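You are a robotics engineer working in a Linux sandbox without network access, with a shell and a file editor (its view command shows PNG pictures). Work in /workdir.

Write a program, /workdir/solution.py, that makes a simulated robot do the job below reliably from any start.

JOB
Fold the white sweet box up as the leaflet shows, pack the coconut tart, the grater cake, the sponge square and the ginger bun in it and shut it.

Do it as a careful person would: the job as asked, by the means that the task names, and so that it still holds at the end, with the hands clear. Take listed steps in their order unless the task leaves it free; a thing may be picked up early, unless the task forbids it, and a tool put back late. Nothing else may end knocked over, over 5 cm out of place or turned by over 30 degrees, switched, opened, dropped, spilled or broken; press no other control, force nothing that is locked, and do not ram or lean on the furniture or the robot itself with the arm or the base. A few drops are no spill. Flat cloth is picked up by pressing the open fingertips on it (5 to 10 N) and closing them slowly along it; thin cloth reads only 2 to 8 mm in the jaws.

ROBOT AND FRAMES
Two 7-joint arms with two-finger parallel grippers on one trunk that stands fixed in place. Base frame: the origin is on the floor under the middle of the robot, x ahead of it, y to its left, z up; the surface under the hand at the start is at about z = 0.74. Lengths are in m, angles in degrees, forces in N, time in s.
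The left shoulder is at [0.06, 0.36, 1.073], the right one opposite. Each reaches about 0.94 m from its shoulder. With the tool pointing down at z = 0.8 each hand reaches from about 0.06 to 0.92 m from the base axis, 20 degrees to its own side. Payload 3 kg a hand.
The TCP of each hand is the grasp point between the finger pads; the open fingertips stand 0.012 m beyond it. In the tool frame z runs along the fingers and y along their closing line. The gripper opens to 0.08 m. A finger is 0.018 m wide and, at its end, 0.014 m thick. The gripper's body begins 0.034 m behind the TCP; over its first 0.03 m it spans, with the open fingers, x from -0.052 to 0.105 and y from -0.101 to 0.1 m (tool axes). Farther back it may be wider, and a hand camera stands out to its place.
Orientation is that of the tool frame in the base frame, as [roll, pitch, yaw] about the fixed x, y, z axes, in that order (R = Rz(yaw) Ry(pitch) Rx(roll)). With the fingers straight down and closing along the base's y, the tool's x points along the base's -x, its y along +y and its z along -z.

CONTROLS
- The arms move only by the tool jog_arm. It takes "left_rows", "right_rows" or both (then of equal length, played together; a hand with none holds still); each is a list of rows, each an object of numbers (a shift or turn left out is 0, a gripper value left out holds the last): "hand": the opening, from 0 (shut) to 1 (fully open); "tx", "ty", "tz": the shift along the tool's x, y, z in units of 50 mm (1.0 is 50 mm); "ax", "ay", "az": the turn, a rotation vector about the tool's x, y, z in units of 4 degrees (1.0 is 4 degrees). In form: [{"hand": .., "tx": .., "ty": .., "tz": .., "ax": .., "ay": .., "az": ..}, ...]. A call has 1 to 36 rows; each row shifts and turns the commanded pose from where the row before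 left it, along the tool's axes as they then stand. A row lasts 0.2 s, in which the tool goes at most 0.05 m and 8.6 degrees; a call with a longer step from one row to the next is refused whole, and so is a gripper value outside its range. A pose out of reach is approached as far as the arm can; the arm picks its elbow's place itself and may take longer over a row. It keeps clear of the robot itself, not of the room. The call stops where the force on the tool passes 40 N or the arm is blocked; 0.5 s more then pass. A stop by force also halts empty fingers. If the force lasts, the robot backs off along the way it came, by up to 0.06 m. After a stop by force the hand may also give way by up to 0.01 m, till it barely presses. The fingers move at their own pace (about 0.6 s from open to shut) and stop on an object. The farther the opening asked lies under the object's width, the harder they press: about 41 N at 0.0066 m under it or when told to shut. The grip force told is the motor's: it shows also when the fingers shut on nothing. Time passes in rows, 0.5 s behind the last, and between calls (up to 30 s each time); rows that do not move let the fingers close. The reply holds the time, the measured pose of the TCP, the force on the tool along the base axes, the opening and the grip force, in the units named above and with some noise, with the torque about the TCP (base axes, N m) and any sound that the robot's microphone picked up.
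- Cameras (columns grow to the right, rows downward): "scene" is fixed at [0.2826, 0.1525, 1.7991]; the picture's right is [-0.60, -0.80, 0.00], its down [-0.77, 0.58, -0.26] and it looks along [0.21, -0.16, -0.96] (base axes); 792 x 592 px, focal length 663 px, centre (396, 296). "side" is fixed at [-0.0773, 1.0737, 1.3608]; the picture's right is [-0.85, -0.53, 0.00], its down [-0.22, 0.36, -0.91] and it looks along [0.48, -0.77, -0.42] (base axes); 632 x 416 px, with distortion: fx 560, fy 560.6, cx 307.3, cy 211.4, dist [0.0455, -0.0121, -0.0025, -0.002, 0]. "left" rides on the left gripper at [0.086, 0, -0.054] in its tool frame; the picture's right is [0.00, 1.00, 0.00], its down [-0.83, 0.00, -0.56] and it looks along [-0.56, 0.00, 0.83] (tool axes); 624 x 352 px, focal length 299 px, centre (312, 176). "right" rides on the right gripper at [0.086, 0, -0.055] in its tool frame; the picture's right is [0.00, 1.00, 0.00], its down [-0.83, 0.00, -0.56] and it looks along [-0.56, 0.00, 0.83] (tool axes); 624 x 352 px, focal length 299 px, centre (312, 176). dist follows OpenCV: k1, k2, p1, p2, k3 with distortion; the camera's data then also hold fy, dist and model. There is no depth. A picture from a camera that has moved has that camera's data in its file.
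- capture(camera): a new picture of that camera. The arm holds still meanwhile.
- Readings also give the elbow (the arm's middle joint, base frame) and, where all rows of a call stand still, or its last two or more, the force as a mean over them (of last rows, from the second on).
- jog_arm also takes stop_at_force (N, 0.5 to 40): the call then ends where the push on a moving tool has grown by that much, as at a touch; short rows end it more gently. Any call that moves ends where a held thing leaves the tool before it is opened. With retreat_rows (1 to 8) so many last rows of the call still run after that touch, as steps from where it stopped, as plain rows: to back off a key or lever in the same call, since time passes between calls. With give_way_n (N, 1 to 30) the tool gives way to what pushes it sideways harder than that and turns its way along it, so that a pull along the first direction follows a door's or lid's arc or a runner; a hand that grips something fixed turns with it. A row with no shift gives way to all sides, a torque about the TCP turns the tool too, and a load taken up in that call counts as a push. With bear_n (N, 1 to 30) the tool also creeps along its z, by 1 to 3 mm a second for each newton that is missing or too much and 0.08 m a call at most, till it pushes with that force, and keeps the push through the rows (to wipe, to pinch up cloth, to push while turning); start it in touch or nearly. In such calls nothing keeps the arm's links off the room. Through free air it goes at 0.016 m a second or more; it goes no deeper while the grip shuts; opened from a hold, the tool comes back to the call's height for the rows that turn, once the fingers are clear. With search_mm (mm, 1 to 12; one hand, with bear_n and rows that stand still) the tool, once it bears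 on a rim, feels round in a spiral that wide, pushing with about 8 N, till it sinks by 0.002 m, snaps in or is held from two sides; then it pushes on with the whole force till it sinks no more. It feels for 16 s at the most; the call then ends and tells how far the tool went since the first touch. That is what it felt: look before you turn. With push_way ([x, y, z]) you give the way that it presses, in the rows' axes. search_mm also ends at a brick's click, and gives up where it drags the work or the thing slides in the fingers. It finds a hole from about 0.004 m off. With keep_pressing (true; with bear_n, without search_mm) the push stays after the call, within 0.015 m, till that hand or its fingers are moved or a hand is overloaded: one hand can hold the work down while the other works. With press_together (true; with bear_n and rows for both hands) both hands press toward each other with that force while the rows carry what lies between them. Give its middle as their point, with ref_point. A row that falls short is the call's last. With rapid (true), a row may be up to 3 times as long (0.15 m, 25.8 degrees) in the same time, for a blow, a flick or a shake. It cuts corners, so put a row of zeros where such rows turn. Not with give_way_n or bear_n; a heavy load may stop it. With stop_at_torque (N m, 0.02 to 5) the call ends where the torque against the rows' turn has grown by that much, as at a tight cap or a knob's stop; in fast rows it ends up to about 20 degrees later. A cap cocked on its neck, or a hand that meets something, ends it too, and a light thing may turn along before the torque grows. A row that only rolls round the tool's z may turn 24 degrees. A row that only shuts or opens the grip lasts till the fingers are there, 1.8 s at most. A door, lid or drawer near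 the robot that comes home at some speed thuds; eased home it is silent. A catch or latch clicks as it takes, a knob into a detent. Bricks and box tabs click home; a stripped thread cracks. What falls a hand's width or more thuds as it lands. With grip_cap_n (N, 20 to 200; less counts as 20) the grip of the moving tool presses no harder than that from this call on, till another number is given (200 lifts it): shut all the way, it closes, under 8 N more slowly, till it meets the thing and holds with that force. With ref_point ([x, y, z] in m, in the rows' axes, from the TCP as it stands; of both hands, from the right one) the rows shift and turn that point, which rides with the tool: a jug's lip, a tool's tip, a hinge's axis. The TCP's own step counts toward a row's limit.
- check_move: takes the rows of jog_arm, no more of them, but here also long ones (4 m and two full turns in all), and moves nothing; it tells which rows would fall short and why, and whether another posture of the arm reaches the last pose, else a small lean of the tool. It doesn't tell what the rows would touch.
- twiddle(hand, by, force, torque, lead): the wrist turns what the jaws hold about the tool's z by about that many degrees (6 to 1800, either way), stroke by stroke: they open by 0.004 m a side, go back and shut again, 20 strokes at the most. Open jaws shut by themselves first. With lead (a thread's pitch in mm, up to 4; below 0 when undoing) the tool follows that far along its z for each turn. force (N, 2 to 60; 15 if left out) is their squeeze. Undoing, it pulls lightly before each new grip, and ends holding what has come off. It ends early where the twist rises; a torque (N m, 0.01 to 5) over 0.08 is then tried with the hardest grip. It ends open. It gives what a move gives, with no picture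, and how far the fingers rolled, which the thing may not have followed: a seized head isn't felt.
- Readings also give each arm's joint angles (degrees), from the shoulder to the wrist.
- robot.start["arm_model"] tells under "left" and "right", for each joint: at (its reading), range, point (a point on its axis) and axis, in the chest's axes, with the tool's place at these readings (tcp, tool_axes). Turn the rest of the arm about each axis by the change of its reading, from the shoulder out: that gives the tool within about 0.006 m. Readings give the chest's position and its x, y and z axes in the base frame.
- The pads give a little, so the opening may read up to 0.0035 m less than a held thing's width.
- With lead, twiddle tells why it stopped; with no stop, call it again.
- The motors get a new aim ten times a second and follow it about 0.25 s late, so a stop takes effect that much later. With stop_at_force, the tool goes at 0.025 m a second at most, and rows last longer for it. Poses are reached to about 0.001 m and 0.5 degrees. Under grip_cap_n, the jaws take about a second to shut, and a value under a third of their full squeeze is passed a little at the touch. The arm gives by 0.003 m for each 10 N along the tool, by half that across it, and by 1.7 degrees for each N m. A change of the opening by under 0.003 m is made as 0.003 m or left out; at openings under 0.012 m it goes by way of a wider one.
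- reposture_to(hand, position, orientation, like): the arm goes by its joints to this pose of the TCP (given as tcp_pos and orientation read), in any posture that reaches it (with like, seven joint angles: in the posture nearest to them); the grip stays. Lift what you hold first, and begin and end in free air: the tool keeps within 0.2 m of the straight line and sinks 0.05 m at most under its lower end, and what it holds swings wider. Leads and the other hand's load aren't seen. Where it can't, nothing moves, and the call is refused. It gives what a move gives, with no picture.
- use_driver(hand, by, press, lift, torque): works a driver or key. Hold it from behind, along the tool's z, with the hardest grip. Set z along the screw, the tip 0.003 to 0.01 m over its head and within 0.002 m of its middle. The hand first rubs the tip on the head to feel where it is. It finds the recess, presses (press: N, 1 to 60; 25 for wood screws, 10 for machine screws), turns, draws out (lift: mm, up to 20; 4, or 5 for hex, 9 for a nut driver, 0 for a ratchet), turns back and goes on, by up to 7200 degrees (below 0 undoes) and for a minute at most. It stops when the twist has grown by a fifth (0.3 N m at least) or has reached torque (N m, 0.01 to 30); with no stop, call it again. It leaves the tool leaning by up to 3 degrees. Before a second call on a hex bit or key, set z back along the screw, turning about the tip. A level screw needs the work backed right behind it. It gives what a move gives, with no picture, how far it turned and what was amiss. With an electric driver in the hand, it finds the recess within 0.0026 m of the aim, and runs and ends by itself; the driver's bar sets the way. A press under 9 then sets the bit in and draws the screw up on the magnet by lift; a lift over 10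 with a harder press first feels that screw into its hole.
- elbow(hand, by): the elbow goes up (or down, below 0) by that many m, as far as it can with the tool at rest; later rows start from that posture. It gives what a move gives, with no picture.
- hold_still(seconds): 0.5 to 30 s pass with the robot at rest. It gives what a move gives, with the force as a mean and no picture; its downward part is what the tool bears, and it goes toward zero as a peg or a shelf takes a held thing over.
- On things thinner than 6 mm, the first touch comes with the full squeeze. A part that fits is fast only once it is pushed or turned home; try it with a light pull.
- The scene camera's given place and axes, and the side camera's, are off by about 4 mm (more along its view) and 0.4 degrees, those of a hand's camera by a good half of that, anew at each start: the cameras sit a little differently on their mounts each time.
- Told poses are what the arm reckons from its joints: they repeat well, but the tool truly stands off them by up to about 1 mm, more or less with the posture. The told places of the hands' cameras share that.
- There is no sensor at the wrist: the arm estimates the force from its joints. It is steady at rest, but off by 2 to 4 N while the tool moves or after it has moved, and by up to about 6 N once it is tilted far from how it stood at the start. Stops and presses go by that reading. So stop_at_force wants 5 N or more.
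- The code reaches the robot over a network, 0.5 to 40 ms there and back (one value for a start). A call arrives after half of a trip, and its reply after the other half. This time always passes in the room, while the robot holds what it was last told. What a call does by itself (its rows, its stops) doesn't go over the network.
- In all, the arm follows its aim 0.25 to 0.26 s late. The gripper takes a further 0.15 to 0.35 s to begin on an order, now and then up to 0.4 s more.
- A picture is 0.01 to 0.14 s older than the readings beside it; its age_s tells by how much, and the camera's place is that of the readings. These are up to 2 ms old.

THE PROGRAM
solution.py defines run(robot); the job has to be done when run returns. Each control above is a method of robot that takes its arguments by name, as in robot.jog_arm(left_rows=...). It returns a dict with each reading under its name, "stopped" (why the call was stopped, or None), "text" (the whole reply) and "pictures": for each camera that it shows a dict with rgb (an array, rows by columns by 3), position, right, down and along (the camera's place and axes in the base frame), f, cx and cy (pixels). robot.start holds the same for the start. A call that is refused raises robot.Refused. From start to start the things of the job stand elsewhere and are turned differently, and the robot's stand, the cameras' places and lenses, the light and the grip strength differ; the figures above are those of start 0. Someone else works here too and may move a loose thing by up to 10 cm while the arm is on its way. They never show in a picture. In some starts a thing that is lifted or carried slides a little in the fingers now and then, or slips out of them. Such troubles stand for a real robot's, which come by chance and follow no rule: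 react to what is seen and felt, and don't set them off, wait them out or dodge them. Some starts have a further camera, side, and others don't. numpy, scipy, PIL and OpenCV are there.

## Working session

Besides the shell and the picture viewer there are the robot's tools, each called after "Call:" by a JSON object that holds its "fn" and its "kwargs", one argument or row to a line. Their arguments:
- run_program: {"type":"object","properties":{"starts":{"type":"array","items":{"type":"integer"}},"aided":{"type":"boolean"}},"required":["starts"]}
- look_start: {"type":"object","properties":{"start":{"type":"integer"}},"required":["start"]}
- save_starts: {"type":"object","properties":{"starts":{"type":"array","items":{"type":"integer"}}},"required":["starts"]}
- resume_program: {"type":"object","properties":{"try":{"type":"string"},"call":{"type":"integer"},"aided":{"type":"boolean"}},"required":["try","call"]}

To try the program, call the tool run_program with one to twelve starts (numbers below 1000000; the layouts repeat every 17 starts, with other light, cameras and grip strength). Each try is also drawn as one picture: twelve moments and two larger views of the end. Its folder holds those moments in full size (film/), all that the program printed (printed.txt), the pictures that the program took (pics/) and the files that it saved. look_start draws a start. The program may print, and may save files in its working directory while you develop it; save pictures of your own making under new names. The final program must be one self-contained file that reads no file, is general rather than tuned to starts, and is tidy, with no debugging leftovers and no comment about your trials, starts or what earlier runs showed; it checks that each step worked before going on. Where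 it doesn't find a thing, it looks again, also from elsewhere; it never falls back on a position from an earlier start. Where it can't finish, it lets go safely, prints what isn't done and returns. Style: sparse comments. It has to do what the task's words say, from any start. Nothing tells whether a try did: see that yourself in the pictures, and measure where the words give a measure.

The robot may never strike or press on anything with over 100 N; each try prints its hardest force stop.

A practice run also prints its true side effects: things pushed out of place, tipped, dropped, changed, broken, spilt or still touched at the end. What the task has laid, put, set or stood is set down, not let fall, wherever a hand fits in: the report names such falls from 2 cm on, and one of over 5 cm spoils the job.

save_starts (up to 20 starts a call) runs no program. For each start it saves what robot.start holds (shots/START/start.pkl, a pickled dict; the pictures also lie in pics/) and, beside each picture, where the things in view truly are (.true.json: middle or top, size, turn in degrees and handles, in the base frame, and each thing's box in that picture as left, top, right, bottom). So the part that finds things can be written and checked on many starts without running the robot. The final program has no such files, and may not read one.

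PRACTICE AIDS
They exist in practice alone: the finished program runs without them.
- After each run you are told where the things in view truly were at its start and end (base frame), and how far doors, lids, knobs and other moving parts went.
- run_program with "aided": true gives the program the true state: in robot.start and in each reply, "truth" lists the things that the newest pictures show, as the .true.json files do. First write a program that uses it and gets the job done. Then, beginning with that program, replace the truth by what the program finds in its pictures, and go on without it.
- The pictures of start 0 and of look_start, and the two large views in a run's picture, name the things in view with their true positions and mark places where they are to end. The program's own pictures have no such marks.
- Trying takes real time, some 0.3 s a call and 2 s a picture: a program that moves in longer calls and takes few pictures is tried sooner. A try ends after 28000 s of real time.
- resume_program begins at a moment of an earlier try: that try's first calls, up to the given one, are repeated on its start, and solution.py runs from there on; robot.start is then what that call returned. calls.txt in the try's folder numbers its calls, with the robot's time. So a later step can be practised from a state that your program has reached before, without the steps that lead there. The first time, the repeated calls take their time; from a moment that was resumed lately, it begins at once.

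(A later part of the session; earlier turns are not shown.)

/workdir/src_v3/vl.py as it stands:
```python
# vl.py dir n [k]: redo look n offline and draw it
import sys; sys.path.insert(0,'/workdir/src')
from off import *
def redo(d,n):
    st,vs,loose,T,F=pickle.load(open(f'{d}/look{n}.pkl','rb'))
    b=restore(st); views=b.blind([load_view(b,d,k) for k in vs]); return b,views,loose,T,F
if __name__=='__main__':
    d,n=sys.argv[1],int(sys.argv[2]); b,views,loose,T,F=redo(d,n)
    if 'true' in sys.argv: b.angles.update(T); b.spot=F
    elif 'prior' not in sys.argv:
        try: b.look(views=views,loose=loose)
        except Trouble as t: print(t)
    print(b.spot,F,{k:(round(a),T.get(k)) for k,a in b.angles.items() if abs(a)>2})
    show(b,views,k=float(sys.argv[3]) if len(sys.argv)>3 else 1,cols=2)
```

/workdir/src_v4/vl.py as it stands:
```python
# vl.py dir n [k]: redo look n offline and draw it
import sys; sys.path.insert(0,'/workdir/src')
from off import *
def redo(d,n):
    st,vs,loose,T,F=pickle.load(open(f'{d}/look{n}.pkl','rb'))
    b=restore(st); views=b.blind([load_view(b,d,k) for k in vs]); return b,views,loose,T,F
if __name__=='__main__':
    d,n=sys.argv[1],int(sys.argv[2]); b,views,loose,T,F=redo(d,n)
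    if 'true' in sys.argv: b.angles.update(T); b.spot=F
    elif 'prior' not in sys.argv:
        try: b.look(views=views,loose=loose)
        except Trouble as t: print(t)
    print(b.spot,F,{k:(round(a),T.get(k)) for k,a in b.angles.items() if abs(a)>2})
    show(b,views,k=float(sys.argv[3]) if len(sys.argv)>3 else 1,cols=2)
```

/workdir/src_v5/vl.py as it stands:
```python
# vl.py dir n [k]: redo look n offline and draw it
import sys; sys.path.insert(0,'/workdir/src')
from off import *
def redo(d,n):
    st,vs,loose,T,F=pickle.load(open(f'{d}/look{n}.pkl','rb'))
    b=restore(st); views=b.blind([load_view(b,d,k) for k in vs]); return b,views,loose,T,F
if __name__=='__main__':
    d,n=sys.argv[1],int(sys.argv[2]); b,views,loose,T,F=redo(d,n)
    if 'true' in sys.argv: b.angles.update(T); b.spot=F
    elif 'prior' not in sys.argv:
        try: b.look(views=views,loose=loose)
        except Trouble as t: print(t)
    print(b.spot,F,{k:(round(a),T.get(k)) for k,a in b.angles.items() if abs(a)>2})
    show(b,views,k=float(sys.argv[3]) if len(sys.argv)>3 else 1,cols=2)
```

```bash
cd /workdir; F='s/ (LS|RS|LB|RB|LF|RF|FW|WT|IW)\??=[-0-9.]+(\([-0-9]+\))?//g'; for k in 72 76 77 78 79 80 81 82 83 84 85 87; do echo "#### $k"; awk '/== fold_lid_in/{f=1} f' runs/163_start$k/log.txt | grep -E " look .*(RW=.*~|LID=.*~)|LOOK" | tail -n +2 | head -4 | sed -E "$F" | cut -c1-160; done; grep -B8 -A3 TROUBLE runs/163_start84/log.txt | sed -E "$F" | cut -c1-200
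```

```text
#### 72
743 look slr d2 sh0.99 [560. 116.  21.] err[-0.3 -0.5 -0.5] BW=90~0.4 LID=72(73)~0.4 RW=87(87)~1.1 LW=91(87)~8.7 1.2s
755 look rs d1 sh0.99 [559. 114.  21.] err[-2.5 -0.7 -0.3] LID=89(91)~0.5 FL=92(100) 0.8s
#### 76
682 look slr d2 sh0.99 [563. 117.  20.] err[ 0.5  0.2 -0.2] BW=91~0.4 LID=71(72)~0.4 RW=83(87)~1.0 LW=89(87)~8.6 1.1s
694 look rs d1 sh0.99 [563. 117.  20.] err[ 0.8  0.7 -0.1] LID=88(91)~0.7 FL=92(100) 0.9s
#### 77
698 look slr d2 sh0.99 [561. 111.  20.] err[0.  0.1 0.5] BW=91~0.4 LID=72(73)~0.4 RW=75(87)~14.0 LW=88(87)~8.6 1.2s
707 look slr d0 sh0.99 [561. 111.  21.] err[ 0.3 -0.1  0.5] BW=91~0.4 LID=72(73)~0.4 RW=64(87)~14.6 LW=90(87)~8.6 1.3s
713 look slr d1 sh0.99 [561. 111.  21.] err[-0.1  0.4  0.5] BW=91(90)~0.5 LID=72(73)~0.6 RW=70(87) 1.2s
742 look slr d1 sh0.99 [561. 111.  20.] err[-0.3 -0.2  0.5] BW=91~0.4 LID=72(72)~0.4 RW=74(87)~14.0 LW=90(87)~8.6 1.3s
#### 78
706 look slr d3 sh0.99 [561. 114.  20.] err[-0.1 -0.3  0.1] BW=91~0.4 LID=72(72)~0.4 RW=70(87)~3.6 LW=94(87)~8.4 1.2s
715 look slr d0 sh0.99 [561. 114.  20.] err[-0.  -0.3  0.1] BW=91~0.4 LID=72(72)~0.4 RW=73(87)~2.6 LW=95(87)~8.4 1.2s
721 look slr d0 sh0.99 [561. 114.  20.] err[-0.1 -0.4  0.1] BW=91(90)~0.5 LID=72(72)~0.6 RW=72(87) LW=95(87) 1.1s
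750 look slr d0 sh0.99 [560. 113.  20.] err[ 0.2 -0.7 -0.1] BW=91~0.4 LID=71(72)~0.4 RW=72(87)~2.1 LW=96(87)~8.5 1.2s
#### 79
739 look slr d2 sh0.99 [560. 118.  19.] err[-0.6  0.1  0.4] BW=91~0.4 LID=72(73)~0.4 RW=76(87)~1.4 LW=93(87)~8.6 1.1s
751 look rs d0 sh0.99 [560. 118.  19.] err[-1.1  1.2  0.4] LID=88(91)~0.5 FL=92(100) LW=92(88) 0.8s
#### 80
674 look slr d3 sh0.99 [542. 187.  19.] err[ 1.   0.1 -0.3] BW=91~0.4 LID=72(73)~0.4 RW=73(87)~14.1 LW=94(87)~8.6 1.3s
683 look slr d0 sh0.99 [542. 187.  19.] err[ 0.9  0.2 -0.3] BW=91~0.4 LID=72(73)~0.4 RW=66(87)~1.0 LW=96(87)~8.5 1.3s
689 look slr d1 sh0.98 [542. 187.  19.] err[ 1.3  0.5 -0.3] BW=92(90)~0.7 LID=72(73)~0.8 RW=66(87) LW=96(87) 1.1s
720 look slr d1 sh0.99 [542. 187.  19.] err[ 0.3  0.1 -0.3] BW=91~0.4 LID=71(72)~0.4 RW=72(87)~14.2 LW=93(87)~8.6 1.2s
#### 81
702 look slr d3 sh0.99 [565. 116.  20.] err[ 0.7  0.1 -0.4] BW=91~0.4 LID=73(73)~0.4 RW=85(87)~1.3 LW=85(87)~1.0 1.1s
714 look rs d0 sh0.99 [565. 117.  20.] err[ 1.1  0.9 -0.3] LID=89(90)~0.7 FL=92(100) 0.9s
#### 82
663 look slr d3 sh0.99 [559. 113.  20.] err[ 0.4 -1.  -0. ] BW=91~0.4 LID=73(73)~0.4 RW=73(87)~14.2 LW=92(87)~8.6 1.2s
672 look slr d0 sh0.99 [559. 113.  20.] err[ 0.3 -1.  -0.1] BW=91~0.4 LID=73(73)~0.4 RW=68(87)~0.9 LW=92(87)~8.6 1.2s
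678 look slr d0 sh0.98 [559. 113.  20.] err[ 0.  -0.7 -0.1] BW=91(90)~0.8 LID=73(73)~0.9 RW=68(87) LW=92(87) 1.1s
707 look slr d0 sh0.99 [559. 113.  20.] err[-0.2 -0.2 -0.1] BW=91~0.4 LID=72(73)~0.4 RW=68(87)~0.9 LW=94(87)~8.6 1.2s
#### 83
690 look slr d3 sh0.99 [563. 117.  21.] err[-0.4 -0.   0.3] BW=91~0.4 LID=72(73)~0.4 RW=84(87)~0.9 LW=89(87)~8.5 1.1s
702 look rs d2 sh0.99 [563. 117.  21.] err[-0.4  1.   0.4] LID=88(91)~0.5 FL=92(100) 0.8s
#### 84
710 look slr d2 sh0.99 [592. 117.   8.] err[ 0.4 -0.2 -0.1] BW=91~0.4 LID=72(73)~0.4 RW=76(88)~0.8 LW=92(88)~8.6 1.1s
722 look rs d1 sh0.99 [593. 117.   8.] err[ 0.7  0.5 -0.1] LID=89(91)~0.5 FL=92(100) LW=92(88) 0.8s
#### 85
710 look slr d2 sh0.99 [562. 118.  20.] err[0.2 0.7 0.4] BW=91~0.4 LID=71(72)~0.4 RW=82(87)~0.9 LW=92(87)~8.6 1.1s
722 look rs d0 sh0.91 [562. 118.  20.] err[0.1 0.9 0.3] LID=16(91)~15.0 FL=92(100) 0.8s
747 look rs d0 sh0.91 [562. 118.  20.] err[-0.1  0.8  0.3] LID=16(91)~15.0 FL=92(100) 0.8s
774 look ls d0 sh0.99 [562. 118.  20.] err[-0.2  0.8  0.4] LID=96(91)~4.1 FL=92(100) 0.8s
#### 87
668 look slr d3 sh0.99 [566. 114.  20.] err[ 0.5 -0.1  0.1] BW=91~0.4 LID=72(73)~0.4 RW=84(87)~1.3 LW=85(87)~0.9 1.2s
680 look rs d1 sh0.99 [566. 114.  20.] err[0.6 1.3 0. ] LID=88(91)~0.7 FL=92(100) 0.8s
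415 half l[-95. 236.  39.] e[-0.5  1.3 -0.1] w29.7/4 LW=10 FL=100 LID=-2.0 RW?=69 box[ 3.2 -4.  19. ] -2 t11
417 down l[-90. 237.  39.] e[-0.2  2.  -0.5] w2.5/28 r[  1. -85.  39.] e[ 1.3 -1.3  0. ] w9.3/27 LW=68 FL=100 LID=-3.8 RW?=69 box[ 0.8 -1.3  2. ] -1 t0
419 bent l[-57. 237.  36.] e[-0.4  2.1  0.1] w2.4/27 LW=121 FL=100 LID=-0.6 RW?=69 box[-0.4 -0.5  2. ] 0 t0
425 look ls d1 sh0.97 [627. 200.  -8.] err[ 0.3 -1.3  0.4] LW=72(69)~1.2 0.8s
425 plan l 0 room 43
429 look lr d0 sh0.95 [627. 200.  -8.] err[ 0.2 -0.8  0.5] 0.3s
434 jog_arm TEXT [] STOP stopped in row 3 (right hand): the held thing left the tool; the commanded pose is now the measured one
436 jog_arm TEXT [] STOP stopped in row 9 (right hand): the force on the tool passed its limit at 40 N (the readings are from after the stop); the commanded pose is now the measured one
439 TROUBLE stopped in row 9 (right hand): the force on the tool passed its limit at 40 N (the readings are from after the stop); the commanded pose is now the measured one
439 halt l[ -0. 214. 239.] e[-0.1  0.8 -0.9] w0.0/19 r[  3. -78.  62.] e[ 2.5  5.2 22.8] w0.0/19 LW=69 FL=100 LID=2.3 RW?=69 box[  4.  -14.7  41. ] 0 t28
447 plan l (-40, 0) room 60
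450 plan r (50, 0) room 60
```

```bash
cd /workdir; F='s/ (LS|RS|LB|RB|LF|RF|FW|WT|IW)\??=[-0-9.]+(\([-0-9]+\))?//g'; sed -n '429,441p' runs/163_start84/calls.txt | cut -c1-150; grep -A14 "439 halt" runs/163_start84/log.txt | sed -E "$F" | cut -c1-170; echo; awk '/== shut_lid/{f=1} f' runs/163_start85/log.txt | grep -E "look|pressed" | sed -E "$F" | cut -c1-170; echo; grep -h -B1 -A1 "left the tool" runs/16[023]_*/log.txt | grep -c "left the tool"; for f in runs/16[023]_*/log.txt; do awk -v f=$f '/ == /{s=$3} /left the tool/{print s}' $f; done | sort | uniq -c
```

```text
429 603.4 s capture
430 604.8 s jog_arm
431 608.2 s jog_arm
432 609.8 s jog_arm
433 612.7 s jog_arm
434 614.2 s jog_arm
435 615.9 s jog_arm
436 618.0 s jog_arm
437 619.4 s jog_arm
438 620.3 s jog_arm
439 621.0 s jog_arm
440 622.3 s jog_arm
441 623.2 s jog_arm
439 halt l[ -0. 214. 239.] e[-0.1  0.8 -0.9] w0.0/19 r[  3. -78.  62.] e[ 2.5  5.2 22.8] w0.0/19 LW=69 FL=100 LID=2.3 RW?=69 box[  4.  -14.7  41. ] 0 t28
447 plan l (-40, 0) room 60
450 plan r (50, 0) room 60
455 look slr d13 sh0.99 [630. 188.  -8.] err[ 0.6 -0.2  0.1] BW=1(0)~1.2 LID=0~1.7 0.8s
455 == fold_lid_parts t=646
455 make_room lid 0.5s
455 plan r (0, 0) room 42
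458 look rs d1 sh0.96 [630. 188.  -8.] err[ 1.1 -0.1  0.2] 0.4s
462 seize r[  0. -83.  40.] e[0.2 0.2 0.1] w9.5/27 BW=0.6 LW?=69 FL?=100 LID?=-0.6 RW?=68 box[-1.2  0.9  2. ] -0 t0
462 plan l 0 room 43
465 look lr d1 sh0.96 [629. 188.  -7.] err[ 0.5 -1.2  0.2] 0.3s
472 raised l[  0.  89. 205.] e[ 0.2 -0.4 -0.2] w0.0/21 r[  1. -84.  40.] e[ 0.6 -0.1  0.5] w9.5/26 BW?=0.6 LW=69 FL=100 LID=8 RW=68 box[-1.5  0.   1. ] 0 t0
477 look slr d1 sh0.97 [629. 188.  -7.] err[ 1.2 -0.7  0. ] BW=34~4.2 LID=4(-0)~5.4 1.3s
480 == bend_lid t=692
480 make_room bend 0.1s

713 look rs d1 sh0.98 [562. 118.  20.] err[-0.3  1.   0.4] RW=82(87) LW=92(87) 0.4s
717 pressed r[  0. -49.  61.] e[ 0.2 -0.1  0.8] w0.0/26 BW?=90 FL=100 LID=91 LW=88 RW=88 box[-0.1 -1.   1. ] -0 t0
722 look rs d0 sh0.91 [562. 118.  20.] err[0.1 0.9 0.3] LID=16(91)~15.0 FL=92(100) 0.8s
733 look slr d1 sh0.79 [562. 117.  20.] err[0.2 0.2 0.4] LID=9(91) FL=92(100) 0.3s
736 look rs d1 sh0.89 [562. 118.  20.] err[-0.2  0.8  0.3] LID=9(91) FL=92(100) 0.5s
742 pressed r[  0. -49.  61.] e[-0.  -0.4  0.9] w0.0/26 BW?=90 FL=100 LID=91 LW=88 RW=88 box[-0.1 -0.8  1. ] -0 t0
747 look rs d0 sh0.91 [562. 118.  20.] err[-0.1  0.8  0.3] LID=16(91)~15.0 FL=92(100) 0.8s
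758 look slr d1 sh0.79 [562. 117.  20.] err[0.3 0.4 0.3] LID=9(91) FL=92(100) 0.3s
763 look ls d1 sh0.89 [562. 118.  20.] err[-0.1  0.9  0.3] LID=8(91) FL=92(100) 0.5s
769 pressed l[ -0. -48.  61.] e[-0.1  0.6  0.2] w0.0/26 BW?=90 FL=100 LID=91 LW=88 RW=88 box[-0.2 -0.9  1. ] -0 t0
774 look ls d0 sh0.99 [562. 118.  20.] err[-0.2  0.8  0.4] LID=96(91)~4.1 FL=92(100) 0.8s

54
      1 fold_wing
     53 pack
```

```bash
cd /workdir; python src/vf.py runs/163_start85 722 1.2
```

```text
0.9881235154394299
right 179 179 0
scene 239 239 0Traceback (most recent call last):
  File "/workdir/src/vf.py", line 20, in <module>
    cv2.imwrite('/tmp/m.png',np.vstack([np.hstack(ims[i:i+2]) for i in range(0,len(ims),2)]))
                             ~~~~~~~~~^^^^^^^^^^^^^^^^^^^^^^^^^^^^^^^^^^^^^^^^^^^^^^^^^^^^^^
    return _nx.concatenate(arrs, 0, dtype=dtype, casting=casting)
           ~~~~~~~~~~~~~~~^^^^^^^^^^^^^^^^^^^^^^^^^^^^^^^^^^^^^^^
ValueError: all the input array dimensions except for the concatenation axis must match exactly, but along dimension 1, the array at index 0 has size 102 and the array at index 1 has size 1600
```

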